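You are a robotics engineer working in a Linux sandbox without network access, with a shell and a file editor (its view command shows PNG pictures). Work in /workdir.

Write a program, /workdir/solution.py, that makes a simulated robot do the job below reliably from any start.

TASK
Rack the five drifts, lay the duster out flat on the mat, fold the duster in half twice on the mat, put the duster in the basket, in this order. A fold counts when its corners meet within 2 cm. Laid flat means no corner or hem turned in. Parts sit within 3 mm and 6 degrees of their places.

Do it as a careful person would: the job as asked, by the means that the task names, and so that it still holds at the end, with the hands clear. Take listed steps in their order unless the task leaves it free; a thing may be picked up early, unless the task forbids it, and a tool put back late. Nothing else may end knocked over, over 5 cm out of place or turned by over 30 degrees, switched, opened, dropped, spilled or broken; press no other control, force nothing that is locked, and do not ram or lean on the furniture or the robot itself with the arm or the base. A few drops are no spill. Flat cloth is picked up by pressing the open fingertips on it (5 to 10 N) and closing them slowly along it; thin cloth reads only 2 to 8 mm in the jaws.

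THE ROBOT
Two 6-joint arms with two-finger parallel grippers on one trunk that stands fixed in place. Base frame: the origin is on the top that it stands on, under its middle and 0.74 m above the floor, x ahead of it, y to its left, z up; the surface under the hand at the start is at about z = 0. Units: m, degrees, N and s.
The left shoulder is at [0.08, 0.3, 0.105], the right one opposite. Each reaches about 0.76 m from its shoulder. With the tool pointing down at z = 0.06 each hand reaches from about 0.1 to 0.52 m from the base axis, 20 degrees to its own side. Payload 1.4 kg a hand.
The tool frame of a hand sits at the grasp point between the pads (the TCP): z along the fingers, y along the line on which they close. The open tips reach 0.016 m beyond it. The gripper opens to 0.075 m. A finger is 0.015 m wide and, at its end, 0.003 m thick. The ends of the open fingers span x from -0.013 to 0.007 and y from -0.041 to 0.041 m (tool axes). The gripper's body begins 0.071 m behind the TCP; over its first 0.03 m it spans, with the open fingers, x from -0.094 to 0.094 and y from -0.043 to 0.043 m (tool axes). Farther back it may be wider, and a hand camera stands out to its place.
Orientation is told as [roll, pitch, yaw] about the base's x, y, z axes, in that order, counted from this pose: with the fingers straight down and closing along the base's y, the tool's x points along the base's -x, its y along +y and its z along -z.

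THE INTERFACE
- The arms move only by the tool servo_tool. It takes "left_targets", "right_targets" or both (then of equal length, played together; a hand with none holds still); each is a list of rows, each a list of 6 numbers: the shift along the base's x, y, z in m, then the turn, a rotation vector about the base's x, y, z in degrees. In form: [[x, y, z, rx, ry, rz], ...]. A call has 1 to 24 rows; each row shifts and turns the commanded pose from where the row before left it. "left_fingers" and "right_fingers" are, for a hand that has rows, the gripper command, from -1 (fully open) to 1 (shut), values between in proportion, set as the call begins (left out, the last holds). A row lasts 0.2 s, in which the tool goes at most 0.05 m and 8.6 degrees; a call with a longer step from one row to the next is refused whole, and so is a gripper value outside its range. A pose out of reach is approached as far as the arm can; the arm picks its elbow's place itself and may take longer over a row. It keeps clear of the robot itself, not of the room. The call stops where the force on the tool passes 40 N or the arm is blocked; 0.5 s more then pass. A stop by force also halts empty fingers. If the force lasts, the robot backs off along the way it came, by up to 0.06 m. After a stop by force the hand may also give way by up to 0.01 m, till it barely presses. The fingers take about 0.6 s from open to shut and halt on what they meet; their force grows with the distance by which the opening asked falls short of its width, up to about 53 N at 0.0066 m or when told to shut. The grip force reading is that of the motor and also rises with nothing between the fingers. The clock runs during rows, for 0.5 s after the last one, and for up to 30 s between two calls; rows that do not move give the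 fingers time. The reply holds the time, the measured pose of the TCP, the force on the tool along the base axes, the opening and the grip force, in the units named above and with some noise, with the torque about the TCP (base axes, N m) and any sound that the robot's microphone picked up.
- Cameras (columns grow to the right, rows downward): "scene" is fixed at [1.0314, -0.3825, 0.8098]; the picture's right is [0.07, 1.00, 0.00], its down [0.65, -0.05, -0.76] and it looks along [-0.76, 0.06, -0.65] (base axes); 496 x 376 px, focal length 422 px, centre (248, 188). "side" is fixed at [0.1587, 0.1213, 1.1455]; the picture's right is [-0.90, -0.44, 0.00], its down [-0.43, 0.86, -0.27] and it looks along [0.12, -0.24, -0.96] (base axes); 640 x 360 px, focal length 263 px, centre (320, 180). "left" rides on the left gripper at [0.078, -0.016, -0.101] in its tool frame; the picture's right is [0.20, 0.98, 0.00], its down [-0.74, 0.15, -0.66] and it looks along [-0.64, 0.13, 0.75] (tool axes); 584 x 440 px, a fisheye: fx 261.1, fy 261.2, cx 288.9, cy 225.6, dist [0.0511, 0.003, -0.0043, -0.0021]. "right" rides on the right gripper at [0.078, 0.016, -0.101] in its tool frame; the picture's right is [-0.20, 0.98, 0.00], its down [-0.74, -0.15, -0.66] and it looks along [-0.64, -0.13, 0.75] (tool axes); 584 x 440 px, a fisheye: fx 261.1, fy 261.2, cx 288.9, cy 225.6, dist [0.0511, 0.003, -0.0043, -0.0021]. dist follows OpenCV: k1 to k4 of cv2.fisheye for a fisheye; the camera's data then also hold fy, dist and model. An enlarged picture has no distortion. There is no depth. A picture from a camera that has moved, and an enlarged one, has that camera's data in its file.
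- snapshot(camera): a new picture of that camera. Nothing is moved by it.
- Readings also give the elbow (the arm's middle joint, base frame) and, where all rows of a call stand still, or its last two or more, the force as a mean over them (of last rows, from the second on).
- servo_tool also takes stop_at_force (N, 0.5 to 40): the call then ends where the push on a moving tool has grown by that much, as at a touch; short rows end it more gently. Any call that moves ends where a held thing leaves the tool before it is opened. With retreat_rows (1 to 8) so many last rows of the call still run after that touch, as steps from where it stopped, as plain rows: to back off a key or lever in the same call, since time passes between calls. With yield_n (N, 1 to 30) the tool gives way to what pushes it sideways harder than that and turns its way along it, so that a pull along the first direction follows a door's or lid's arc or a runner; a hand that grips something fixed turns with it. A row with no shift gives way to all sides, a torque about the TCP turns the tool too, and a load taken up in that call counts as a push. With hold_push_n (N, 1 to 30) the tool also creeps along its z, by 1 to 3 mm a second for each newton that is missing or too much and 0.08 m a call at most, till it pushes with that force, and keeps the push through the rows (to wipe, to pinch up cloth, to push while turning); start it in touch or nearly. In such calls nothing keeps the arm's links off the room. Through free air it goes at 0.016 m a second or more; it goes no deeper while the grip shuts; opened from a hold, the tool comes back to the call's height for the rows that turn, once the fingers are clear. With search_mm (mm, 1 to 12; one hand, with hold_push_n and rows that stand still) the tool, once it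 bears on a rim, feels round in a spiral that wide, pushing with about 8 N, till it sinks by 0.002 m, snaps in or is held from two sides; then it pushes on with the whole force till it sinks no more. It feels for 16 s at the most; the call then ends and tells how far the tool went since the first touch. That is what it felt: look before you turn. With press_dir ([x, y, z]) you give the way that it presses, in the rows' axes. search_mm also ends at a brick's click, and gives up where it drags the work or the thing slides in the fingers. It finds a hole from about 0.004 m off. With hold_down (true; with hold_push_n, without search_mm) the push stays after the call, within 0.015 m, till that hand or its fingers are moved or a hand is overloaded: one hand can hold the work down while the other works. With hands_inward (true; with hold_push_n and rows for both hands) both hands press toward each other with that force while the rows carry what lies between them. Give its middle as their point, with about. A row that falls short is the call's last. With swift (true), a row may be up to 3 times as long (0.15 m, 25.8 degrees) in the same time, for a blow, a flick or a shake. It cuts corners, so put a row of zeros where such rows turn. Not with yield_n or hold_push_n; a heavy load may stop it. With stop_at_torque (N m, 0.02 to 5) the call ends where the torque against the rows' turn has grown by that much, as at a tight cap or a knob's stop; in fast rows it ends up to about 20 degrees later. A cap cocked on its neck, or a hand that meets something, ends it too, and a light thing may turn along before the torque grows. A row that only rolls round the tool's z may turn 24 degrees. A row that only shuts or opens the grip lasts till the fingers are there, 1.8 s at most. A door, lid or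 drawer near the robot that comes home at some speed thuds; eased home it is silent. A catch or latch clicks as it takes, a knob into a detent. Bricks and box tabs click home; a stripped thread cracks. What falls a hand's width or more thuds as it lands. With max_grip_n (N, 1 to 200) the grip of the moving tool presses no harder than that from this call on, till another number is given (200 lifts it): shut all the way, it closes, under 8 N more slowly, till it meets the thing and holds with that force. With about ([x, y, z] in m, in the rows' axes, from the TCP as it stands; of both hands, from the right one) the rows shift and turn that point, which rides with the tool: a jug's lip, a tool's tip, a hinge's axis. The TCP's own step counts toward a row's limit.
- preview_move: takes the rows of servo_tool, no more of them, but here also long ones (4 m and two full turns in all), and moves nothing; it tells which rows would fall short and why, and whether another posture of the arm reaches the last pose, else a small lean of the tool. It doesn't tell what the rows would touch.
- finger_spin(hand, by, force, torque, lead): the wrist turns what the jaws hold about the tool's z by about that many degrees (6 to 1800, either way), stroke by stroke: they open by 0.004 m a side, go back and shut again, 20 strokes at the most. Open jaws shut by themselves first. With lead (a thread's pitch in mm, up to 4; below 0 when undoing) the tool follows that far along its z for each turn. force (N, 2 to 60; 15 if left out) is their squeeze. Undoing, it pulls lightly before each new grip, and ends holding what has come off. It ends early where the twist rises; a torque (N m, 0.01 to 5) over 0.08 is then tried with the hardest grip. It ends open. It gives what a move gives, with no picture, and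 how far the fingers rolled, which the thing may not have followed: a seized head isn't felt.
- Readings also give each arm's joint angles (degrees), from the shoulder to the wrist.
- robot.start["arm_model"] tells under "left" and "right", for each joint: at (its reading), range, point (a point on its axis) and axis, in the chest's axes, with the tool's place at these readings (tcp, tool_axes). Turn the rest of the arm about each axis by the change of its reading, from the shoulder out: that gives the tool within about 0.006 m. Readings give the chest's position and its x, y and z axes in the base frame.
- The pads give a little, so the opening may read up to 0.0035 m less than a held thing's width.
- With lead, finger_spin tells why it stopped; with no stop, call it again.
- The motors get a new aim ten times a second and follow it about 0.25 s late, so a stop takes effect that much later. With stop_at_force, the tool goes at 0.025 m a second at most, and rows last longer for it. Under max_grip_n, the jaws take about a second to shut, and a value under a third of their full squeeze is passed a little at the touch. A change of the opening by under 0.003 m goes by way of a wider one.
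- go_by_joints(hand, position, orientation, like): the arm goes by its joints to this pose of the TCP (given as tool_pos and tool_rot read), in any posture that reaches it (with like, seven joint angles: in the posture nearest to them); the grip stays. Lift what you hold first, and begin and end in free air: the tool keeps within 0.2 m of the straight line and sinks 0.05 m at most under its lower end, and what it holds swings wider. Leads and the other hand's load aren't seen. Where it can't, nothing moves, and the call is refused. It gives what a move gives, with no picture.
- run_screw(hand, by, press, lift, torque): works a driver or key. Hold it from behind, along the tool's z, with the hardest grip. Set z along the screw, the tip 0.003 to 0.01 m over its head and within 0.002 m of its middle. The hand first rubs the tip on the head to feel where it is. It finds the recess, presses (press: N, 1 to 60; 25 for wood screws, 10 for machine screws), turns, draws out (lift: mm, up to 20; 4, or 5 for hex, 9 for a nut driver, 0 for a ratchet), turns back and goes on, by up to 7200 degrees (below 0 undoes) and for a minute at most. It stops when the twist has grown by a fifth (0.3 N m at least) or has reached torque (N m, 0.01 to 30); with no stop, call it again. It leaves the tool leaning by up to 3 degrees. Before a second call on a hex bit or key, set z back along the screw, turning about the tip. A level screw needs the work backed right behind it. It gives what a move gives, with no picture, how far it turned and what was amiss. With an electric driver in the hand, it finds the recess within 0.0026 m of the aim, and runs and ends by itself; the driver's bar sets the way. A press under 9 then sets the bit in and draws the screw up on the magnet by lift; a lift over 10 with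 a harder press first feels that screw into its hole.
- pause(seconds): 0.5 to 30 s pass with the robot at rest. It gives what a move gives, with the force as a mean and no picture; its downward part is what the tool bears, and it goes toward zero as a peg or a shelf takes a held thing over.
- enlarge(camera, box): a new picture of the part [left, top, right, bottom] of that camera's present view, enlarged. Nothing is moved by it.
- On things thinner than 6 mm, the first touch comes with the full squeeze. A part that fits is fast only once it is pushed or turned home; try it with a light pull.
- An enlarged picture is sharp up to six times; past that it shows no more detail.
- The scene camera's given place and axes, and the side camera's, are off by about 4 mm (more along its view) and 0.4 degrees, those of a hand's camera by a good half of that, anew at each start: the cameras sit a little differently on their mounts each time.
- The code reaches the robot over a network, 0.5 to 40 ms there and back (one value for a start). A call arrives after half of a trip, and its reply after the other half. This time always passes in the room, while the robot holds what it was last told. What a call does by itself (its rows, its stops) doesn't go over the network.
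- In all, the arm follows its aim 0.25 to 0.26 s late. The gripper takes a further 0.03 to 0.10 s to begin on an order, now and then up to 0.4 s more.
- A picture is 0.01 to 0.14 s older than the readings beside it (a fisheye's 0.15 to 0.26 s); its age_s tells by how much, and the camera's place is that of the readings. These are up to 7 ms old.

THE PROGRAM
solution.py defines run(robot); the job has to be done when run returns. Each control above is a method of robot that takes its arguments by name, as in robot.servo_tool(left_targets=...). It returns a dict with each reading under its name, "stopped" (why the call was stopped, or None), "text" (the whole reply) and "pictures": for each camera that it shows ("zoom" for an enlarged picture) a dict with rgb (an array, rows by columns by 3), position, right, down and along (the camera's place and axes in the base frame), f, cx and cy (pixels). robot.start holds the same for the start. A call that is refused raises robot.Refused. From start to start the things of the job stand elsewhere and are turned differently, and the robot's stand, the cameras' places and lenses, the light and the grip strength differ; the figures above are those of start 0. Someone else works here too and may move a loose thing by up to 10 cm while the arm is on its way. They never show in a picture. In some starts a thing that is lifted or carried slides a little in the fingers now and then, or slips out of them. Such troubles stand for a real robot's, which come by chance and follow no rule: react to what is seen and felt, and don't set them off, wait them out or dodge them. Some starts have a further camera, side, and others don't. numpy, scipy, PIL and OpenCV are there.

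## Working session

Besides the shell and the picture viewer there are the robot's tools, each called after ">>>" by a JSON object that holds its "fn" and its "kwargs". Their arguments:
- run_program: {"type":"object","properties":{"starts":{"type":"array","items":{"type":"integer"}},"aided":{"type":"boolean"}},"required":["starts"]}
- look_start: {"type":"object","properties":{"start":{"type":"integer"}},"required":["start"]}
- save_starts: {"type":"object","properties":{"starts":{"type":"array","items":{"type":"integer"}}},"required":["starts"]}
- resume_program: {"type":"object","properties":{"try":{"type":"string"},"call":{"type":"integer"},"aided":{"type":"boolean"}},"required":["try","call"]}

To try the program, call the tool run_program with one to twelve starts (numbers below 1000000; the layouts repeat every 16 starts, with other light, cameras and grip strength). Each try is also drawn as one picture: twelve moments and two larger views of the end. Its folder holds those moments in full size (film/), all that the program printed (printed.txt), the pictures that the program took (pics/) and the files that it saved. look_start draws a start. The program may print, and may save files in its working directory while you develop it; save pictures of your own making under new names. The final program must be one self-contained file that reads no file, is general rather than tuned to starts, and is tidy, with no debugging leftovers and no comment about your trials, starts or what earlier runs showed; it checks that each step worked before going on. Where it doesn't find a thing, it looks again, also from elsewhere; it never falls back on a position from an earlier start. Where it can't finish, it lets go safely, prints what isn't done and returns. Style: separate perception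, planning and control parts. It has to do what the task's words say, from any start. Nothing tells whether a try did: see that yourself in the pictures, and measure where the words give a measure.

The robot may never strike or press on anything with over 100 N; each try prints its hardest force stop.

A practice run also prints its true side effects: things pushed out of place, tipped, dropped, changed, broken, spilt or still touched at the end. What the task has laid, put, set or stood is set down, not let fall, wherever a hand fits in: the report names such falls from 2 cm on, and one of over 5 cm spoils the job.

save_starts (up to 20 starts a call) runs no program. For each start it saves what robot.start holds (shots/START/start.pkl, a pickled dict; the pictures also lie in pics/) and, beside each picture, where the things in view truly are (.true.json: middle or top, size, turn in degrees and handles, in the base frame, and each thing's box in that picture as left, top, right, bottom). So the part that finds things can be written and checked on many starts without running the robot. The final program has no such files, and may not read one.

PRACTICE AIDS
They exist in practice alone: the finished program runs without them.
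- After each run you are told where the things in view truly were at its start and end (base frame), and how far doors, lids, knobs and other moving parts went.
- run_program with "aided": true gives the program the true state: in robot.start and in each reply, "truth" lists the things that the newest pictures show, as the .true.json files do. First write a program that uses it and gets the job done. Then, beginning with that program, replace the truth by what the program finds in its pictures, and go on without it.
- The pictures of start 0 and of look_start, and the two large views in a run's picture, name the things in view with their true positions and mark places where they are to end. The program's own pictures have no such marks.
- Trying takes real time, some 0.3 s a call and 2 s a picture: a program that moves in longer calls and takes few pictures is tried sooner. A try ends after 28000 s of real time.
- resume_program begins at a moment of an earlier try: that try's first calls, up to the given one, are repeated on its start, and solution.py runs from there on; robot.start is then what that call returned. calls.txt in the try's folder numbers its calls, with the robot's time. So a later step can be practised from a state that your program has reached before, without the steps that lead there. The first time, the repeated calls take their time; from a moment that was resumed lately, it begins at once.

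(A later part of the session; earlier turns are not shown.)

```bash
cd /workdir && cat src/40_drifts.py src/45_duster.py src/60_paths.py
```

```text
# ======================================================================================
# Perception: the drifts
# ======================================================================================

DRIFT_LENGTH, BAND_WIDTH, CHAMFER = 0.05, 0.0152, 0.0007
ARC_POINTS, FACE_POINTS = 22, 16
DRIFT_NAMES = ("red", "purple", "blue", "green", "orange")
BAND_TINTS = np.array([[0.9, -0.28], [0.18, 0.45], [-0.6, 0.37], [-0.74, -0.65], [0.55, -0.95]])
OTHER_TINTS = np.array([[0.24, -0.35], [0.36, -0.56], [0.22, -1.15], [0.2, -0.85], [-0.35, -0.22], [0.0, 0.0], [-0.1, 0.1]])


class Drift(NamedTuple):
    """A drift: its rank by width, its centre and the direction from there to its upper face."""
    index: int
    centre: np.ndarray
    axis: np.ndarray

    @property
    def radius(self):
        return DRIFT_WIDTHS[self.index] / 2

    @property
    def head(self):
        return self.centre + DRIFT_LENGTH / 2 * self.axis

    @property
    def foot(self):
        return self.centre - DRIFT_LENGTH / 2 * self.axis

    def end_for_end(self):
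        return self._replace(axis=-self.axis)

    def in_tool(self, pose):
        return Drift(self.index, pose.to_local(self.centre), self.axis @ pose.axes)

    def in_base(self, pose):
        return Drift(self.index, pose.at(self.centre), pose.axes @ self.axis)


def plane_axes(normal):
    """Two unit vectors, as rows, at right angles to a normal and to each other."""
    first = unit(np.cross(normal, np.eye(3)[np.abs(normal).argmin(axis=-1)]))
    return np.stack([first, np.cross(normal, first)], axis=-2)


def tint(rgb):
    """The logarithms of red and of blue against green."""
    return np.log((rgb[..., ::2] + 6.0) / (rgb[..., 1:2] + 6.0))


class Paints:
    """Tells the drifts' bands and bright faces in a view, allowing for its light and its colour cast."""

    def __init__(self, view):
        self.view = view
        rgb = view.rgb[::4, ::4]
        table = np.median(np.vstack([rgb[is_table(rgb)], np.tile(TABLE_COLOUR, (20, 1))]), axis=0)
        self.light, self.cast = table[1], 0.7 * (tint(table) - tint(TABLE_COLOUR))
        self.smooth = cv2.GaussianBlur(view.rgb, (0, 0), 0.7)
        tints = (tint(self.smooth) - self.cast).astype(np.float32)
        self.misfits = np.array([np.hypot(tints[..., 0] - a, tints[..., 1] - b) for a, b in [*BAND_TINTS, *OTHER_TINTS]])

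    def band(self, index):
        """For each pixel, from 0 to 1, how much it looks like this drift's band."""
        return np.clip(0.5 + (np.delete(self.misfits, index, axis=0).min(axis=0) - self.misfits[index]) / 0.4, 0, 1)

    def polished(self):
        return (self.misfits[-2] < 0.19) & (self.smooth[..., 1] > 0.8 * self.light)


def mantle(drift, eye, angles, heights):
    """Points of a drift's side, by their angle from the line that faces the eye, and the outward normals there."""
    side = unit(np.cross(drift.axis, eye - drift.centre))[..., None, :]
    axis = drift.axis[..., None, :]
    cos, sin = column(heading(angles).T)
    normals = cos * np.cross(side, axis) + sin * side
    return drift.centre[..., None, :] + drift.radius * normals + column(heights) * axis, normals


def agreement(drifts, view, band, polished):
    """How well each of many guesses at one drift agrees with the maps of a view; about 1 for a full match."""
    def mean(image, points):
        return read_at(image, view.project(points)).mean(axis=-1)

    angles, heights, _ = box_points((-55, -18, 18, 55), (-1, 1), (0,)).T
    on, off = (mantle(drifts, view.position, angles, share * BAND_WIDTH * heights)[0] for share in (0.3, 0.75))
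    flanks, outward = mantle(drifts, view.position, np.array([-90, 90]), np.zeros(2))
    rim, spokes = mantle(drifts, view.position, np.arange(0, 360, 45), np.full(8, DRIFT_LENGTH / 2))
    facing = dot(unit(view.position - drifts.centre), drifts.axis)
    banded = mean(band, on) - 0.7 * mean(band, off) - 0.4 * mean(band, flanks + 0.003 * outward)
    bright = mean(polished, rim - 0.002 * spokes) - mean(polished, rim + 0.003 * spokes)
    return np.minimum(3 * (1 - facing ** 2), 1) * banded + np.clip(2 * facing, 0, 0.5) * bright


def band_rays(view, band):
    """Rays through the largest patches of a band's colour."""
    count, _, stats, middles = cv2.connectedComponentsWithStats((band > 0.6).astype(np.uint8))
    return view.rays(middles[sorted(range(1, count), key=lambda i: -stats[i, cv2.CC_STAT_AREA])[:6]])


def likelihood(drifts):
    """A small bonus for guesses at a drift that stands or lies as it would when left alone."""
    height, upness = drifts.centre[:, 2], drifts.axis[:, 2]
    stands = (upness > 0.998) & (np.abs(height - DRIFT_LENGTH / 2 - 0.004) < 0.006)
    lies = (upness < 0.1) & (np.abs(height - drifts.radius - 0.002) < 0.005)
    return 0.25 * stands + 0.1 * lies - 2.0 * height - (np.abs(height - 0.033) > 0.036 - drifts.radius)


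def at_rest(drift):
    """The drift set exactly on its foot or its side, if it nearly stands or lies on the table."""
    if drift.axis[2] > 0.97 and drift.centre[2] < DRIFT_LENGTH / 2 + 0.004:
        return Drift(drift.index, at_height(drift.centre, DRIFT_LENGTH / 2), UP)
    if drift.axis[2] < 0.25 and drift.centre[2] < drift.radius + 0.004:
        return Drift(drift.index, at_height(drift.centre, drift.radius), unit(at_height(drift.axis, 0.0)))
    return drift


def find_drift(index, paints):
    """How much these views support the best guess at a drift, standing or not, and that guess."""
    maps = [(paint.view, paint.band(index) * paint.view.clear, paint.polished() * paint.view.clear) for paint in paints]
    rays = [(view.position, ray) for view, band, _ in maps for ray in band_rays(view, band)]
    centres = [at_height(meet_level(eye, ray, z) + 0.35 * DRIFT_WIDTHS[index] * unit(ray[:2]), z)
               for eye, ray in rays for z in np.arange(0.009, 0.055, 0.004)]
    centres = [centre for centre in centres if length(centre[:2] - FOOT[RIGHT]) < 0.8]
    if not centres:
        return 0.0, None
    axes = np.vstack([UP, at_height(heading(np.arange(0, 180, 20)), 0.0), unit(at_height(heading(np.arange(0, 360, 45)), 1.0))])
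    guesses = Drift(index, np.repeat(centres, len(axes), axis=0), np.tile(axes, (len(centres), 1)))
    random = np.random.default_rng(0)
    for spread in (1.0, 0.6, 0.4, 0.2, 0.0):
        scores = sum(agreement(guesses, *view_maps) for view_maps in maps) + likelihood(guesses)
        best = np.repeat(np.argsort(-scores)[:4 + int(30 * spread)], 60)
        steps = spread * random.normal(size=(2, len(best), 3)) * (random.random((2, len(best), 1)) < [[[0.9]], [[0.4]]])
        axes = unit(guesses.axis[best] + 0.25 * steps[1])
        guesses = Drift(index, guesses.centre[best] + 0.004 * steps[0], np.where(axes[:, 2:] < 0, -axes, axes))
    return scores.max(), at_rest(Drift(index, guesses.centre[0], guesses.axis[0]))


def drift_outline(drift, eye):
    """Points on the two arcs of a drift's band and round its face, with the ways out of and along each edge."""
    angles, heights, _ = box_points(np.linspace(-55, 55, ARC_POINTS // 2), (-1, 1), (0,)).T
    arcs, normals = mantle(drift, eye, angles, BAND_WIDTH / 2 * heights)
    rim, spokes = mantle(drift, eye, np.linspace(60, 300, FACE_POINTS), np.full(FACE_POINTS, DRIFT_LENGTH / 2))
    return (np.vstack([arcs, rim - CHAMFER * spokes]), np.vstack([column(heights) * drift.axis, spokes]),
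            np.cross(drift.axis, np.vstack([normals, spokes])))


def outline_marks(drift, paints, search):
    """For each point of the outline: the normal of the plane through the eye and the edge seen there, and if one is."""
    view = paints.view
    points, outward, along = drift_outline(drift, view.position)
    step = max(0.0002, 0.4 * length(drift.centre - view.position) / view.focal[0])
    offsets = np.arange(-search - 6 * step, search + 6 * step, step)
    sideways = unit(np.cross(points - view.position, along))
    sideways *= column(np.sign(dot(sideways, outward)))
    pixels = view.project(points[:, None] + column(offsets) * sideways[:, None])
    rgb = read_at(view.rgb, pixels)
    likeness = np.vstack([-read_at(paints.misfits[drift.index], pixels[:ARC_POINTS]),
                          np.log(rgb[ARC_POINTS:].min(axis=-1) / paints.light + 0.01) - 0.3])
    inner, outer = np.roll(likeness, 6, axis=1), np.roll(likeness, -6, axis=1)
    fits = (inner - outer > 0.15) & (inner > -0.55) & (read_at(view.clear, pixels) > 0.99)
    fits[:, :6] = fits[:, -6:] = False
    offset, strength = peak_offsets(fits * length(ndimage.gaussian_filter1d(rgb, 1.5, axis=1, order=1)), offsets)
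    strength[ARC_POINTS:] *= unit(view.position - drift.head) @ drift.axis > 0.2
    return unit(np.cross(points + column(offset) * sideways - view.position, along)), strength > 1.0


def fitted(drift, paints, doubt, search):
    """The drift fitted to its outline in one view, or None where the view does not show it within `search`.

    `doubt` tells how far off the given drift may be: across its axis, along it, and in tilt.
    """
    eye, plane = paints.view.position, plane_axes(drift.axis)
    blur = max(0.0003, 0.7 * length(drift.centre - eye) / paints.view.focal[0])

    def changed(x):
        return Drift(drift.index, drift.centre + doubt[0] * x[:2] @ plane + doubt[1] * x[2] * drift.axis,
                     unit(drift.axis + np.radians(doubt[2]) * x[3:] @ plane))

    def misfit(x):
        gaps = dot(drift_outline(changed(x), eye)[0] - eye, normals)[seen] / blur
        return np.append(gaps / (1 + (gaps / scale) ** 2) ** 0.4, x)

    x = np.zeros(5)
    for reach, scale in ((search, 3.0), (0.003, 2.0), (0.0012, 1.0)):
        normals, seen = outline_marks(changed(x), paints, reach)
        x = least_squares(misfit, x).x
    return changed(x) if np.sum(np.abs(misfit(x)[:-5]) < 1) > 0.3 * len(seen) else None


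def is_there(drift, paints):
    """Whether half or more of the views that show its place show the drift there."""
    votes = []
    for paint in paints:
        if paint.view.look_up(drift_outline(drift, paint.view.position)[0])[1].mean() > 0.7:
            seen = fitted(drift, paint, (0.0007, 0.004, 1.0), 0.004)
            face = drift.head + at_height(0.6 * drift.radius * heading(np.arange(0, 360, 30)), 0.0)
            votes.append(seen is not None and length(seen.head - drift.head) < 0.0035
                         and read_at(paint.polished(), paint.view.project(face)).mean() > 0.6)
    return 2 * sum(votes) >= max(len(votes), 1)


# ======================================================================================
# Perception: the duster
# ======================================================================================

DUSTER_SIDE = 0.305
CLOTH_LEVEL = MAT_TOP + 0.002
TIP_RADIUS = 0.035


def is_duster(rgb):
    return (yellowness(rgb) > 0.27) & (greenness(rgb) < 0.02)


def duster_mask(views, places, z, witnesses=1):
    """Where at level z enough views show the duster, and none shows the mat or the table."""
    seen = bare = 0
    for view in views:
        rgb, shown = view.look_up(at_height(places, z))
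        seen, bare = seen + (shown & is_duster(rgb)), bare + (shown & ~is_duster(rgb) & (rgb[..., 0] < 150))
    return (seen >= witnesses) & (bare == 0)


class Tip(NamedTuple):
    """A point where the outline sticks out. Cloth covers a quarter of a disc round a right-angled one."""
    point: np.ndarray
    inward: np.ndarray
    cover: float = 0.5
    rim_index: int = 0


class Outline:
    """The duster as seen from above."""

    def __init__(self, chart, mask):
        self.chart, self.mask = chart, mask
        self.cells = chart.places()[mask]
        self.middle = self.cells.mean(axis=0)
        self.area = len(self.cells) * (chart.cell / DUSTER_SIDE) ** 2
        pixels = max(cv2.findContours(mask.astype(np.uint8), cv2.RETR_EXTERNAL, cv2.CHAIN_APPROX_NONE)[0], key=len)[:, 0]
        self.rim = chart.place(pixels)
        disc = length(Chart.around(np.zeros(2), TIP_RADIUS, chart.cell).places()) < TIP_RADIUS
        cover = read_at(mean_over(mask, disc), pixels) + np.linspace(0, 1e-5, len(pixels))
        sharpest = (cover == ndimage.minimum_filter1d(cover, int(0.07 / chart.cell), mode="wrap")) & (cover < 0.46)
        self.tips = [Tip(self.rim[i], self.inward_at(self.rim[i]), cover[i], i) for i in np.flatnonzero(sharpest)]

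    def inward_at(self, point):
        return unit(self.cells[length(self.cells - point) < 1.3 * TIP_RADIUS].mean(axis=0) - point)

    def rim_between(self, first, second):
        """The shorter stretch of the rim from one tip to another."""
        steps = int(wrap(second.rim_index - first.rim_index, len(self.rim)))
        return self.rim.take(first.rim_index + np.sign(steps) * np.arange(abs(steps) + 1), axis=0, mode="wrap")

    def bend_between(self, first, second):
        """How far the rim strays from the straight line between two tips."""
        return np.abs((self.rim_between(first, second) - first.point) @ across(unit(second.point - first.point))).max()

    def corners(self):
        """Where lines fitted to four sides of the rim meet: near right, far right, far left, near left."""
        centre, size, yaw = cv2.minAreaRect((1000 * self.rim).astype(np.float32))
        normals = heading(wrap(yaw, 90) + np.array([180, 270, 0, 90]))
        reach = self.rim @ normals.T
        side = (reach - np.percentile(reach, 90, axis=0)).argmax(axis=1)
        lines = []
        for index, normal in enumerate(normals):
            along, out = self.rim[side == index] @ across(normal), reach[side == index, index]
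            slope, level = least_squares(lambda x: x[0] * along + x[1] - out, [0.0, np.median(out)], loss="soft_l1", f_scale=0.001).x
            lines.append([*(normal - slope * across(normal)), -level])
        crossings = np.cross(lines, np.roll(lines, -1, axis=0))
        return crossings[:, :2] / crossings[:, 2:]

    def still_lies_at(self, point, view):
        """Whether a later view shows the duster round this point as it lay."""
        near = length(self.chart.places() - point) < 0.06
        rgb, shown = view.look_up(at_height(self.chart.places()[near], CLOTH_LEVEL))
        then, now = self.mask[near][shown], is_duster(rgb)[shown]
        return np.sum(then & ~now) <= 0.35 * then.sum() and np.sum(now & ~then) <= 0.6 * np.sum(~then)


def find_duster(views, mat, rack):
    """The duster's outline in these views, or None."""
    chart = Chart(mat.frame.centre - [0.27, 0.36], mat.frame.centre + [0.3, 0.36], 0.0015)
    places = chart.places()
    mask = duster_mask(views, places, CLOTH_LEVEL)
    for z in (0.012, 0.02):
        mask |= duster_mask(views, places, z, witnesses=3)
    mask &= rack.beyond(places) > 0.012
    mask = ndimage.binary_opening(ndimage.binary_fill_holes(ndimage.binary_closing(mask, iterations=2)))
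    labels, count = ndimage.label(mask)
    sizes = np.bincount(labels[mask], minlength=1)
    return Outline(chart, labels == sizes.argmax()) if sizes.max() * chart.cell ** 2 > 0.004 else None


def lies_flat(outline, mat):
    """Whether the outline is a full square with sharp corners, all of it on the mat."""
    corners = [tip for tip in outline.tips if tip.cover < 0.33]
    if len(corners) != 4 or mat.beyond(outline.rim).max() > 0:
        return False
    points = np.array([tip.point for tip in corners])
    return (length(points - np.roll(points, 1, axis=0)).min() > 0.285 and length(points[:2] - points[2:]).min() > 0.405
            and max(map(outline.bend_between, corners, corners[1:] + corners[:1])) < 0.015)


# ======================================================================================
# Planning: paths
# ======================================================================================

JOINT_SPARE = 7.0
BODY_SPARE, ARM_SPARE, AXIS_SPARE = 0.028, 0.038, 0.07
SWING_POSES = 12


def hardship(hand, poses):
    """Zero for poses that the arm takes with room to spare; grows with what is missing."""
    return (np.maximum(JOINT_SPARE - joint_room(hand, poses), 0.0)
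            + 400 * np.maximum(BODY_SPARE - gap_to_body(hand, poses), 0.0)
            + 200 * np.maximum(AXIS_SPARE - length(poses.at(WRIST_IN_TOOL)[..., :2] - FOOT[hand]), 0.0))


def crowding(poses):
    """Zero where the two arms, at these poses, have room between them; grows with what is missing."""
    return 400 * np.maximum(ARM_SPARE - gap_between_arms(poses), 0.0)


def shifted(poses, shift):
    return {hand: pose.moved(shift) for hand, pose in poses.items()}


def holding_pose(hand, tip, axes):
    """The pose that puts the fingertips at `tip`, as near to the given axes as the arm can take it."""
    lean, towards, twist = box_points(range(0, 90, 6), range(0, 360, 30), range(-90, 91, 15)).T
    options = Pose.placing(TIP, tip, leaning(lean, towards + arm_bearing(hand, tip)) @ turn(column(twist) * UP) @ axes)
    return options.item(np.argmin(30 * hardship(hand, options) + lean + 0.7 * np.abs(twist)))


def within_reach(hand, pose, spare=JOINT_SPARE - 1):
    """The pose with the fingers leant away from the shoulder, no more than the arm needs to get there."""
    options = Pose.placing(TIP, pose.at(TIP), leaning(np.arange(100.0), arm_bearing(hand, pose.position)) @ pose.axes)
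    return options.item(np.argmax(np.minimum(joint_room(hand, options), spare) - 0.02 * np.arange(100)))


def straight(hand, *poses, count=8):
    """Poses along the straight lines from the first pose through the others."""
    return [within_reach(hand, start.changed(share * start.step_to(end)))
            for start, end in zip(poses, poses[1:]) for share in np.arange(1, count + 1) / count]


def steered(paths, resting):
    """The paths with the tools turned about their fingertips, smoothly and no more than is needed for room.

    A hand without a path stays at its pose in `resting`.
    """
    stacks = {hand: Pose.stacked(path) for hand, path in paths.items()}
    count = len(next(iter(paths.values())))

    def turned(x):
        return {hand: Pose.placing(TIP, stack.at(TIP), turn(turns) @ stack.axes)
                for (hand, stack), turns in zip(stacks.items(), x.reshape(count, -1, 3).swapaxes(0, 1))}

    def misfit(x):
        poses, turns = {**resting, **turned(x)}, x.reshape(count, -1)
        lacks = np.stack([crowding(poses), *(hardship(hand, poses[hand]) for hand in paths)], axis=1)
        return np.hstack([15 * lacks, 0.5 * turns, 2 * np.diff(turns, axis=0, prepend=0)]).ravel()

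    x = np.zeros(3 * count * len(paths))
    if misfit(x).max() > 10:
        links = np.kron(np.eye(count) + np.eye(count, k=-1), np.ones((1 + 7 * len(paths), 3 * len(paths))))
        x = least_squares(misfit, x, jac_sparsity=links, x_scale=20.0, ftol=1e-3, max_nfev=25).x
    return {hand: [stack.item(i) for i in range(count)] for hand, stack in turned(x).items()}


def swing(hand, start, end, other):
    """Poses along a curve of the joints from start to end that keeps clear of the body and the other arm.

    `other` is the pose of the other hand. The fingertips stay as high as at the lower end.
    """
    first, last = joint_angles(hand, start), joint_angles(hand, end)
    floor = min(start.at(TIP)[2], end.at(TIP)[2]) - 0.005
    share = column(np.linspace(0, 1, SWING_POSES + 1)[1:-1])
    bows = np.random.default_rng(0).normal(size=(200, 1, 6)) * np.linspace(0, 50, 200)[:, None, None]
    for tried in (bows[:1], bows):
        courses = first + share * (last - first) + 4 * share * (1 - share) * tried
        poses = tool_pose(hand, np.clip(courses, JOINT_LOW + JOINT_SPARE, JOINT_HIGH - JOINT_SPARE))
        room = np.min([gap_to_body(hand, poses) - BODY_SPARE, poses.at(TIP)[..., 2] - floor,
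                       gap_between_arms({hand: poses, OTHER[hand]: other}) - ARM_SPARE], axis=0)
        missing = np.maximum(-room, 0.0).sum(axis=1)
        if missing[0] < 0.005:
            break
    best = np.argmin(3000 * missing + length(tried[:, 0]))
    return [poses.item((best, i)) for i in range(len(share))] + [end]


def swings(starts, goals):
    """Moves, each a path for one hand or both, that take the hands from `starts` to `goals` without meeting."""
    plans = []
    for order in itertools.permutations(goals):
        poses, paths, room = dict(starts), {}, ARM_SPARE
        for hand in order:
            paths[hand] = swing(hand, starts[hand], goals[hand], poses[OTHER[hand]])
            room = min(room, gap_between_arms({**poses, hand: Pose.stacked(paths[hand])}).min())
            poses[hand] = goals[hand]
        if len(paths) == 1 or gap_between_arms({hand: Pose.stacked(paths[hand]) for hand in HANDS}).min() > ARM_SPARE:
            return [paths]
        plans.append((room, [{hand: paths[hand]} for hand in order]))
    return max(plans, key=lambda plan: plan[0])[1]


def timed(courses, speed):
    """For each hand's course of joint angles, the angles after each row of a move that starts and ends gently."""
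    def resampled(course, shares):
        return np.stack([np.interp(shares, np.linspace(0, 1, len(course)), joint) for joint in course.T], axis=1)

    shares = np.linspace(0, 1, 200)
    times = []
    for hand, course in courses.items():
        angles = resampled(course, shares)
        steps = tool_pose(hand, angles[:-1]).step_to(tool_pose(hand, angles[1:]))
        times += [length(steps[:, :3]) / speed, length(steps[:, 3:]) / 40.0, np.abs(np.diff(angles, axis=0)).max(axis=1) / 60.0]
    clock = np.append(0.0, np.cumsum(np.max(times, axis=0) + 1e-6))
    for count in itertools.count(2):
        pace = np.minimum(np.minimum(np.arange(1, count + 1) / 2, np.arange(count, 0, -1) ** 1.5 / 8), 1.0)
        if 0.2 * pace.sum() >= clock[-1]:
            moments = np.interp(np.cumsum(pace) / pace.sum() * clock[-1], clock, shares)
            return {hand: resampled(course, moments) for hand, course in courses.items()}
```

```bash
cd /workdir && cat src/62_drift_plans.py src/64_cloth_plans.py src/70_control.py
```

```text
# ======================================================================================
# Planning: how to hold a drift
# ======================================================================================

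GRIP_BELOW_HEAD = 0.011
WIDE_MARGIN, NARROW_MARGIN = 0.02, 0.01
WANTED_CLEARANCE = 0.012
SLANTS_TO_RACK, SLANT_TO_STAND = (-8, 38), 60


def obstacles(drifts, rack):
    """Balls (x, y, z, radius) that stand for these drifts and the rack's tubes."""
    balls = [[*(drift.centre + share * (DRIFT_LENGTH / 2 - 0.7 * drift.radius) * drift.axis), drift.radius]
             for drift in drifts for share in (-0.5, 0.3, 1.0)]
    tubes = [[*rack.socket(i), rack.LIP - 0.8 * bore - 0.003, bore + rack.WALL] for i, bore in enumerate(rack.BORES)]
    return np.array(balls + tubes)


def clearance(hand, poses, opening, balls):
    """The room between the hand, at each of these poses, and the balls or the table."""
    parts = hand_parts(opening)[:3] + camera_parts(hand)[:1]
    local = np.vstack([points_within(corners, count) for corners, count in zip(parts, (9, 9, 4, 3))])
    points = poses.position[:, None] + local @ np.swapaxes(poses.axes, -1, -2)
    gaps = [length(points - ball[:3]).min(axis=1) - ball[3] for ball in balls]
    return np.min(gaps + [(points[..., 2] + np.where(local[:, 2] > 0, 0.011, 0.004)).min(axis=1)], axis=0)


def awkwardness(hand, poses, opening, balls):
    """Zero where the hand can come down to these poses with room to spare."""
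    cost = 30 * hardship(hand, poses) + 10 * hardship(hand, poses.moved(0.04 * UP))
    easy = cost < cost.min() + 400
    lacking = 1000 * np.maximum(WANTED_CLEARANCE - clearance(hand, poses.item(easy), opening, balls), 0.0)
    cost[easy] += 3 * lacking + lacking ** 2
    return np.where(easy, cost, np.inf)


def sideways(hand, poses):
    """How far the jaws are turned from the way that the arm points."""
    return np.abs(wrap(bearing(poses.axes[..., 1]) - 90 - arm_bearing(hand, poses.position)))


def slant(held):
    """The lean of the fingers when the drift that they hold, given in tool axes, is upright."""
    return np.degrees(np.arctan2(-held.axis[0], -held.axis[2]))


def bringing(start, end):
    """The shortest turn that takes one direction to another."""
    return Rotation.align_vectors([end], [start])[0].as_matrix()


def grasp_for(hand, drift, balls):
    """The best grasp of a drift: its cost, its pose, and the drift with its head at the end that is held."""
    pads = np.array([-0.003, 0.0, np.interp(drift.centre[2], (0.008, 0.018), (0.012, 0.005))])
    slants = range(0, 46, 3) if drift.axis[2] > 0.99 else (-90, -72, -55, -40, -20, 0, 15, 30, 42, 55, 72, 90)
    yaw, lean, _ = box_points(range(0, 360, 10), slants, (0,)).T
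    further_moves = ((lean < SLANTS_TO_RACK[0]) | (lean > SLANTS_TO_RACK[1])) + 2.0 * (np.abs(lean) > SLANT_TO_STAND)
    grasps = []
    for way in [drift] if drift.axis[2] > 0.5 else [drift, drift.end_for_end()]:
        axes = bringing(UP, way.axis) @ attitude(yaw + bearing(way.axis), lean)
        below_head = np.where(np.abs(lean) > SLANT_TO_STAND, DRIFT_LENGTH * (0.5 - 0.3 * way.axis[2]), GRIP_BELOW_HEAD)
        options = Pose.placing(pads, way.head - column(below_head) * way.axis, axes)
        cost = (awkwardness(hand, options, 2 * drift.radius + WIDE_MARGIN, balls) + 0.2 * sideways(hand, options)
                + np.abs(lean) + 60 * further_moves)
        grasps.append((cost.min(), options.item(cost.argmin()), way))
    return min(grasps, key=lambda grasp: grasp[0])


def best_of(hand, options, held, balls):
    cost = awkwardness(hand, options, 2 * held.radius + NARROW_MARGIN, balls) + 0.2 * sideways(hand, options)
    return options.item(cost.argmin())


def standing_pose(hand, held, foot, balls):
    """The best pose that stands a drift, given in tool axes, with its foot at this point."""
    axes = attitude(np.arange(0, 360, 5), np.full(72, np.clip(slant(held), -49, 49)))
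    return best_of(hand, Pose.placing(held.foot, foot, axes), held, balls)


def plumbed(pose, held, foot):
    """The pose nearest to this one that has the held drift exactly upright, with its foot at this point."""
    return Pose.placing(held.foot, foot, bringing(pose.axes @ held.axis, UP) @ pose.axes)


def regrasp_pose(hand, held, rack, balls):
    """A pose that leaves a drift beside the rack for a better grasp: upright, or else lying across the arm."""
    spots = rack.frame.to_base(box_points(np.arange(-0.04, 0.17, 0.02), np.arange(-0.2, 0.07, 0.02), (0,)))
    room = np.minimum((length(spots[:, None] - balls[:, :2]) - balls[:, 3]).min(axis=1), rack.beyond(spots) + 0.01)
    spot = spots[np.argmax(5 * np.minimum(room, 0.06) - length(spots - FOOT[hand]))]
    if abs(slant(held)) <= SLANT_TO_STAND:
        return standing_pose(hand, held, at_height(spot, 0.0), balls)
    axes = attitude(arm_bearing(hand, spot) + np.array([-100, 100]), np.full(2, wrap(slant(held) - 90, 180)))
    return best_of(hand, Pose.placing(held.centre, at_height(spot, held.radius), axes), held, balls)


def overlooking(hand, towards):
    """A pose from which the hand's camera overlooks the table at this bearing from the arm's foot."""
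    return within_reach(hand, Pose(at_height(FOOT[hand] + 0.33 * heading(towards), 0.2), attitude(towards, 20.0)))


def clamped(loose):
    """A drift, given in tool axes, as it sits once the jaws have shut on it."""
    return Drift(loose.index, loose.centre * [1, 0, 1], unit(loose.axis * [1, 0, 1]))


# ======================================================================================
# Planning: how to hold and lay the duster
# ======================================================================================

LOOKOUT = {RIGHT: [-47, -40, 112, 79, 74, 105], LEFT: [43, 0, 70, 65, 57, 58]}
STROKE_YAW = {RIGHT: 0.0, LEFT: -90.0}
RELEASE_HEIGHT = 0.012


def lookout(hand, mat):
    """A pose from which the hand's camera overlooks the mat."""
    aside = mat.frame.centre[1] - FOOT[RIGHT][1] + 0.02 if hand == LEFT else 0.0
    return tool_pose(hand, LOOKOUT[hand]).moved(np.array([0.0, aside, 0.0]))


def work_line(mat):
    """The y of the line on the mat about which both hands can lay the duster."""
    return max(mat.frame.centre[1] - 0.06, FOOT[RIGHT][1] + 0.02)


class Grip(NamedTuple):
    """How a hand pinches the cloth at a tip of its outline."""
    tip: Tip
    pose: Pose
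    opening: float
    cost: float

    @property
    def yaw(self):
        return bearing(self.pose.axes[:, 1]) - 90

    @property
    def spot(self):
        return self.pose.at(TIP)[:2]


def grip_at(hand, tip, other, aim):
    """The best pinch at a tip: where the arm can, and always at a straight side, the jaws close along the rim.

    `other` is the other hand's pose; `aim` is the yaw that suits the move to come.
    """
    off, lean, _ = box_points(range(0, 360, 10 if tip.cover < 0.5 else 180), range(-20, 41, 5), (0,)).T
    yaw, askew = bearing(tip.inward) + off, np.abs(wrap(off, 180)) / 90
    spots = tip.point + column(0.022 + 0.009 * askew) * tip.inward
    options = Pose.placing(TIP, at_height(spots, CLOTH_LEVEL + 0.0001 * np.abs(lean)), attitude(yaw, lean))
    cost = (30 * (hardship(hand, options) + hardship(hand, options.moved(0.03 * UP)) + crowding({hand: options, OTHER[hand]: other}))
            + 70 * askew + 0.7 * np.abs(lean) + 0.1 * sideways(hand, options) + 0.3 * np.abs(wrap(yaw - aim)))
    best = cost.argmin()
    return Grip(tip, options.item(best), 0.055 + 0.017 * askew[best], cost[best])


def grips_at(tips, mat, aims):
    """The best pinches of both hands at once, each at its tip."""
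    pairs = []
    for first, second in (HANDS, HANDS[::-1]):
        grip = grip_at(first, tips[first], lookout(second, mat).moved(UP), aims[first])
        pairs.append({first: grip, second: grip_at(second, tips[second], grip.pose, aims[second])})
    return min(pairs, key=cost_of)


def cost_of(grips):
    return sum(grip.cost for grip in grips.values())


def holding_at(hand, xy, z, yaw):
    return holding_pose(hand, at_height(xy, z), attitude(yaw))


class Move(NamedTuple):
    """A way to move the duster: pinches, then stretches of stations, each a pose for every hand that holds."""
    kind: str
    grips: dict
    stretches: list


def drawing_out(tip, mat):
    """The move that hangs the duster from one tip and trails it across the mat, which draws out the opposite corner."""
    start, end = mat.frame.centre + [0.18, -0.33], mat.frame.centre + [0.01, 0.17]
    yaw = max(bearing(start - end), arm_bearing(RIGHT, end) - 100)
    grip = grip_at(RIGHT, tip, lookout(LEFT, mat), bearing(tip.inward))
    above = (grip.spot + mat.frame.centre + [0.18, -0.1]) / 2
    up = [(above, 0.25, yaw + wrap(grip.yaw - yaw) / 2), (start + [0.0, 0.1], 0.42, yaw), (start, 0.45, yaw)]
    down = [(start + share * (end - start), z, yaw) for share, z in ((0.08, 0.37), (0.45, 0.16), (0.85, 0.04), (1.0, RELEASE_HEIGHT))]
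    return Move("tip", {RIGHT: grip}, [[{RIGHT: holding_at(RIGHT, *station)} for station in way] for way in (up, down)])


def laying(kind, grips, span, course):
    """The move that hangs the duster between both hands and trails it onto the mat.

    The point midway between the hands rises to the first point of `course` and then follows it.
    """
    apart = grips[LEFT].spot - grips[RIGHT].spot
    swivel, middle = wrap(90 - bearing(apart)), (grips[LEFT].spot + grips[RIGHT].spot) / 2

    def station(centre, z, share=1.0):
        half = heading(90 - (1 - share) * swivel) * min(span, length(apart) + share * (span - length(apart))) / 2
        return {hand: holding_at(hand, centre - MIRROR[hand] * half, z, grip.yaw + share * swivel) for hand, grip in grips.items()}

    top, *rest = np.array(course)
    up = [station(middle + share * (top[:2] - middle), rise * top[2], share) for share, rise in ((0.2, 0.45), (0.6, 0.85), (1.0, 1.0))]
    return Move(kind, grips, [up, [station(point[:2], point[2]) for point in rest]])


def grips_for_laying(left, right, mat):
    swivel = wrap(90 - bearing(left.point - right.point))
    return grips_at({LEFT: left, RIGHT: right}, mat, {LEFT: -60 - swivel, RIGHT: -30 - swivel})


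def laying_by_diagonal(outline, mat):
    """The move that lays the duster as a triangle, held by two opposite corners, or None."""
    options = [grips_for_laying(left, right, mat) for left, right in itertools.permutations(outline.tips, 2)
               if length(left.point - right.point) > 0.365 and max(left.cover, right.cover) < 0.36]
    grips = min(options, key=cost_of, default=None)
    if grips is None or cost_of(grips) > 300:
        return None
    x, y = mat.frame.centre[0], work_line(mat)
    course = [(x + ahead, y, z) for ahead, z in ((0.23, 0.245), (0.2, 0.2), (0.12, 0.15), (0.0, 0.05), (-0.05, RELEASE_HEIGHT))]
    return laying("diagonal", grips, min(length(grips[LEFT].spot - grips[RIGHT].spot) + 0.015, 0.385), course)


def laying_by_edge(outline, mat):
    """The move that lays the duster open, held by two corners with a straight edge between them, or None."""
    options = []
    for left, right in itertools.permutations(outline.tips, 2):
        bend = outline.bend_between(left, right)
        if 0.255 < length(left.point - right.point) < 0.33 and max(left.cover, right.cover) < 0.34 and bend < 0.025:
            grips = grips_for_laying(left, right, mat)
            options.append((cost_of(grips) + 4000 * bend + 2000 * abs(length(left.point - right.point) - DUSTER_SIDE), grips))
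    _, grips = min(options, key=lambda option: option[0], default=(0, None))
    if grips is None or cost_of(grips) > 300:
        return None
    x, y = mat.frame.centre[0], work_line(mat)
    course = [(x + ahead, y + 0.1 * ahead, z) for ahead, z in ((-0.01, 0.32), (0.01, 0.295), (0.14, 0.225), (0.28, 0.07), (0.32, 0.015))]
    return laying("edge", grips, min(length(grips[LEFT].spot - grips[RIGHT].spot) + 0.003, 0.272), course)


def pressing(spots):
    """The poses in which these hands press their shut fingertips on the cloth, each at its spot."""
    return {hand: holding_at(hand, spot, CLOTH_LEVEL, STROKE_YAW[hand]) for hand, spot in spots.items()}


def flat_place(mat):
    """Where the duster is to lie flat."""
    return Frame(np.array([mat.frame.centre[0] + (mat.size[0] - DUSTER_SIDE) / 2 - 0.004, work_line(mat) + 0.015]), 0.0)


def tip_to_draw(outline, last_held, random):
    """The tip that is most likely a corner; the one held last is passed over."""
    def doubt(tip):
        return (tip.cover - 0.5 * length(tip.point - outline.middle) + 0.02 * random.normal()
                + 0.3 * (length(tip.point - last_held) < 0.08) + 5 * max(0.16 - length(tip.point - FOOT[RIGHT]), 0.0))

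    return min(outline.tips, key=doubt)


# ======================================================================================
# Control
# ======================================================================================

FAST, SLOW, CREEP = 0.2, 0.1, 0.03
TRAVEL_HEIGHT = 0.1
JOINT_LAG = np.array([0.35, 1.15, 1.15, 1.1, 0.8, 0.8])


class Arm:
    """One arm: what it reads, where it truly is, and how far each joint's command leads its reading."""

    def __init__(self, hand, reply):
        self.hand = hand
        self.error = ArmError(hand)
        self.lag = JOINT_LAG.copy()
        self.lead = np.zeros(6)
        self.free = True
        self.take_readings(reply)

    def take_readings(self, reply):
        axes = Rotation.from_euler("xyz", reply[f"{self.hand}_tool_rot"], degrees=True).as_matrix() @ FINGERS_DOWN
        self.read = Pose(np.array(reply[f"{self.hand}_tool_pos"]), axes)
        self.angles = joint_angles(self.hand, self.read)
        self.opening = reply[f"{self.hand}_grip_width"]

    @property
    def pose(self):
        return self.read.changed(self.error.of_tool(self.read))

    def angles_for(self, pose):
        """What the joints read when the tool truly is at this pose."""
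        read = pose
        for _ in range(3):
            read = pose.changed(-self.error.of_tool(read))
        return np.clip(joint_angles(self.hand, within_reach(self.hand, read, 3.0)), JOINT_LOW + 2, JOINT_HIGH - 3)

    def commands_for(self, course):
        """The joint commands, from the present one on, that lead the joints along a course in spite of friction."""
        lead, commands = self.lead, [self.angles + self.lead]
        for angles, change in zip(course, np.diff(course, axis=0, prepend=[self.angles])):
            lead = np.clip(lead + 60 * change * np.abs(change), -self.lag, self.lag)
            commands.append(angles + lead)
        return np.array(commands)

    def note_move(self, reply, command, free):
        """Takes in the reply to a move that ended at this command. Moves through free air show how great the lags are."""
        before, lead_before = self.angles, self.lead
        self.take_readings(reply)
        self.error.forget_play(np.abs(self.angles - before))
        lead = np.zeros(6) if reply["stopped"] else command - self.angles
        if free and self.free:
            turned_back = (lead * lead_before < -0.2 * self.lag ** 2) & ((self.angles - before) * lead > 0.1 * self.lag)
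            self.lag = np.clip(self.lag + 0.4 * turned_back * (np.abs(lead) - self.lag), 0.6 * JOINT_LAG, 1.4 * JOINT_LAG)
        self.lead, self.free = np.clip(lead, -self.lag, self.lag) if free else lead, free


class Rig:
    """The robot, moved in true poses and giving pictures that are tied to the table."""

    def __init__(self, robot):
        self.robot = robot
        self.arms = {hand: Arm(hand, robot.start) for hand in HANDS}
        self.fixed = {name: View(picture) for name, picture in robot.start["pictures"].items() if name not in HANDS}
        self.slab = None

    def pose(self, hand):
        return self.arms[hand].pose

    def poses(self):
        return {hand: self.pose(hand) for hand in HANDS}

    def opening(self, hand):
        return self.arms[hand].opening

    def servo(self, rows, opening, **options):
        """Sends each hand's rows; `opening` is None, one width for all of these hands or a width for each."""
        for hand in rows:
            options[f"{hand}_targets"] = np.asarray(rows[hand], float).tolist()
            if opening is not None:
                width = opening[hand] if isinstance(opening, dict) else opening
                options[f"{hand}_fingers"] = float(np.clip(1 - 2 * width / JAW_SPAN, -1, 1))
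        return self.robot.servo_tool(**options)

    def move(self, paths, speed=FAST, opening=None, free=True, **options):
        """Takes each hand through its poses, to end in free air or in touch. Returns whether the move ran to its end."""
        courses = {hand: np.array([self.arms[hand].angles, *map(self.arms[hand].angles_for, path)])
                   for hand, path in paths.items()}
        commands = {hand: self.arms[hand].commands_for(course) for hand, course in timed(courses, speed).items()}
        commands = in_short_rows(commands)
        for first in range(0, len(next(iter(commands.values()))) - 1, 24):
            part = {hand: angles[first:first + 25] for hand, angles in commands.items()}
            reply = self.servo({hand: rows_along(hand, angles) for hand, angles in part.items()}, opening, **options)
            short = re.search(r"out of reach.*?row (\d+)", reply["text"])
            for hand, angles in part.items():
                self.arms[hand].note_move(reply, angles[int(short[1]) if short else -1], free and not short)
            if reply["stopped"] or short:
                return False
        return True

    def line(self, *stations, speed=SLOW, **options):
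        """Takes the hands straight from station to station, each a pose for every hand that moves."""
        now = self.poses()
        paths = {hand: straight(hand, now[hand], *(station[hand] for station in stations), count=2 + 6 // len(stations))
                 for hand in stations[0]}
        paths = steered(paths, now)
        room = gap_between_arms({**now, **{hand: Pose.stacked(path) for hand, path in paths.items()}}).min()
        return room > min(ARM_SPARE / 3, gap_between_arms(now) - 0.005) and self.move(paths, speed, **options)

    def travel(self, goals, opening=None):
        """Takes the hands to their goals, over all that lies on the table."""
        def raised(poses):
            return {hand: within_reach(hand, pose.moved(max(TRAVEL_HEIGHT - pose.at(TIP)[2], 0.0) * UP))
                    for hand, pose in poses.items()}

        now = self.poses()
        above_now, above_goals = raised({hand: now[hand] for hand in goals}), raised(goals)
        return all(self.move({hand: straight(hand, now[hand], above_now[hand], count=3) + path
                              + straight(hand, above_goals[hand], goals[hand], count=3)
                              for hand, path in paths.items()}, opening=opening)
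                   for paths in swings({**now, **above_now}, above_goals))

    def settle(self, goals, within=0.002, tries=3):
        """Corrects what is left between the hands, in free air, and their goals."""
        for _ in range(tries):
            off = {hand: [goal] for hand, goal in goals.items() if length(goal.at(TIP) - self.pose(hand).at(TIP)) > within}
            if not off:
                break
            self.move(off, CREEP)

    def hold(self, hands, rows=1, opening=None, **options):
        """Keeps the hands' commands as they are for some rows, as for the fingers to move."""
        reply = self.servo({hand: np.zeros((rows, 6)) for hand in hands}, opening, **options)
        for hand in hands:
            self.arms[hand].take_readings(reply)

    def tie_to(self, slab):
        """Has all further pictures tied to this slab, or to none."""
        self.slab = slab
        for arm in self.arms.values():
            arm.error.loosen()

    def view(self, camera, picture):
        view = View(picture)
        view.hide(TRUNK_PARTS)
        for hand, arm in self.arms.items():
            view.hide(arm_parts(hand, arm.read if hand == camera else arm.pose, arm.opening, hand != camera))
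        if camera in HANDS:
            self.arms[camera].error.learn(view, self.arms[camera].read, self.slab)
        elif self.slab:
            tie(view, self.slab, view.position, np.zeros(6), np.diag(np.repeat([0.008, 1.1], 3) ** 2))
        return view

    def look(self, hand):
        return self.view(hand, self.robot.snapshot(camera=hand)["pictures"][hand])

    def look_closer(self, camera, point, radius):
        """An enlarged view of what lies within `radius` of a point."""
        whole = self.look(camera) if camera in HANDS else self.fixed[camera]
        size = np.array(whole.clear.shape[::-1])
        pixels = whole.project(point + at_height(radius * heading(np.arange(0, 360, 30)), 0.0))
        half = min((np.ptp(pixels, axis=0) / size).max(), 1.0) * size / 2
        middle = np.clip((pixels.min(axis=0) + pixels.max(axis=0)) / 2, half, size - half)
        box = np.append(middle - half, middle + half).round().astype(int).tolist()
        return self.view(camera, self.robot.enlarge(camera=camera, box=box)["pictures"]["zoom"])


def rows_along(hand, angles):
    return tool_pose(hand, angles[:-1]).step_to(tool_pose(hand, angles[1:]))


def in_short_rows(commands):
    """Each hand's joint commands, with more put in wherever a row would be too long for the robot."""
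    rows = np.array([rows_along(hand, angles) for hand, angles in commands.items()])
    pieces = 1 + np.maximum(length(rows[..., :3]) / 0.049, length(rows[..., 3:]) / 8.4).max(axis=0).astype(int)
    return {hand: np.vstack([angles[:1], *(np.linspace(a, b, n + 1)[1:] for a, b, n in zip(angles, angles[1:], pieces))])
            for hand, angles in commands.items()}
```

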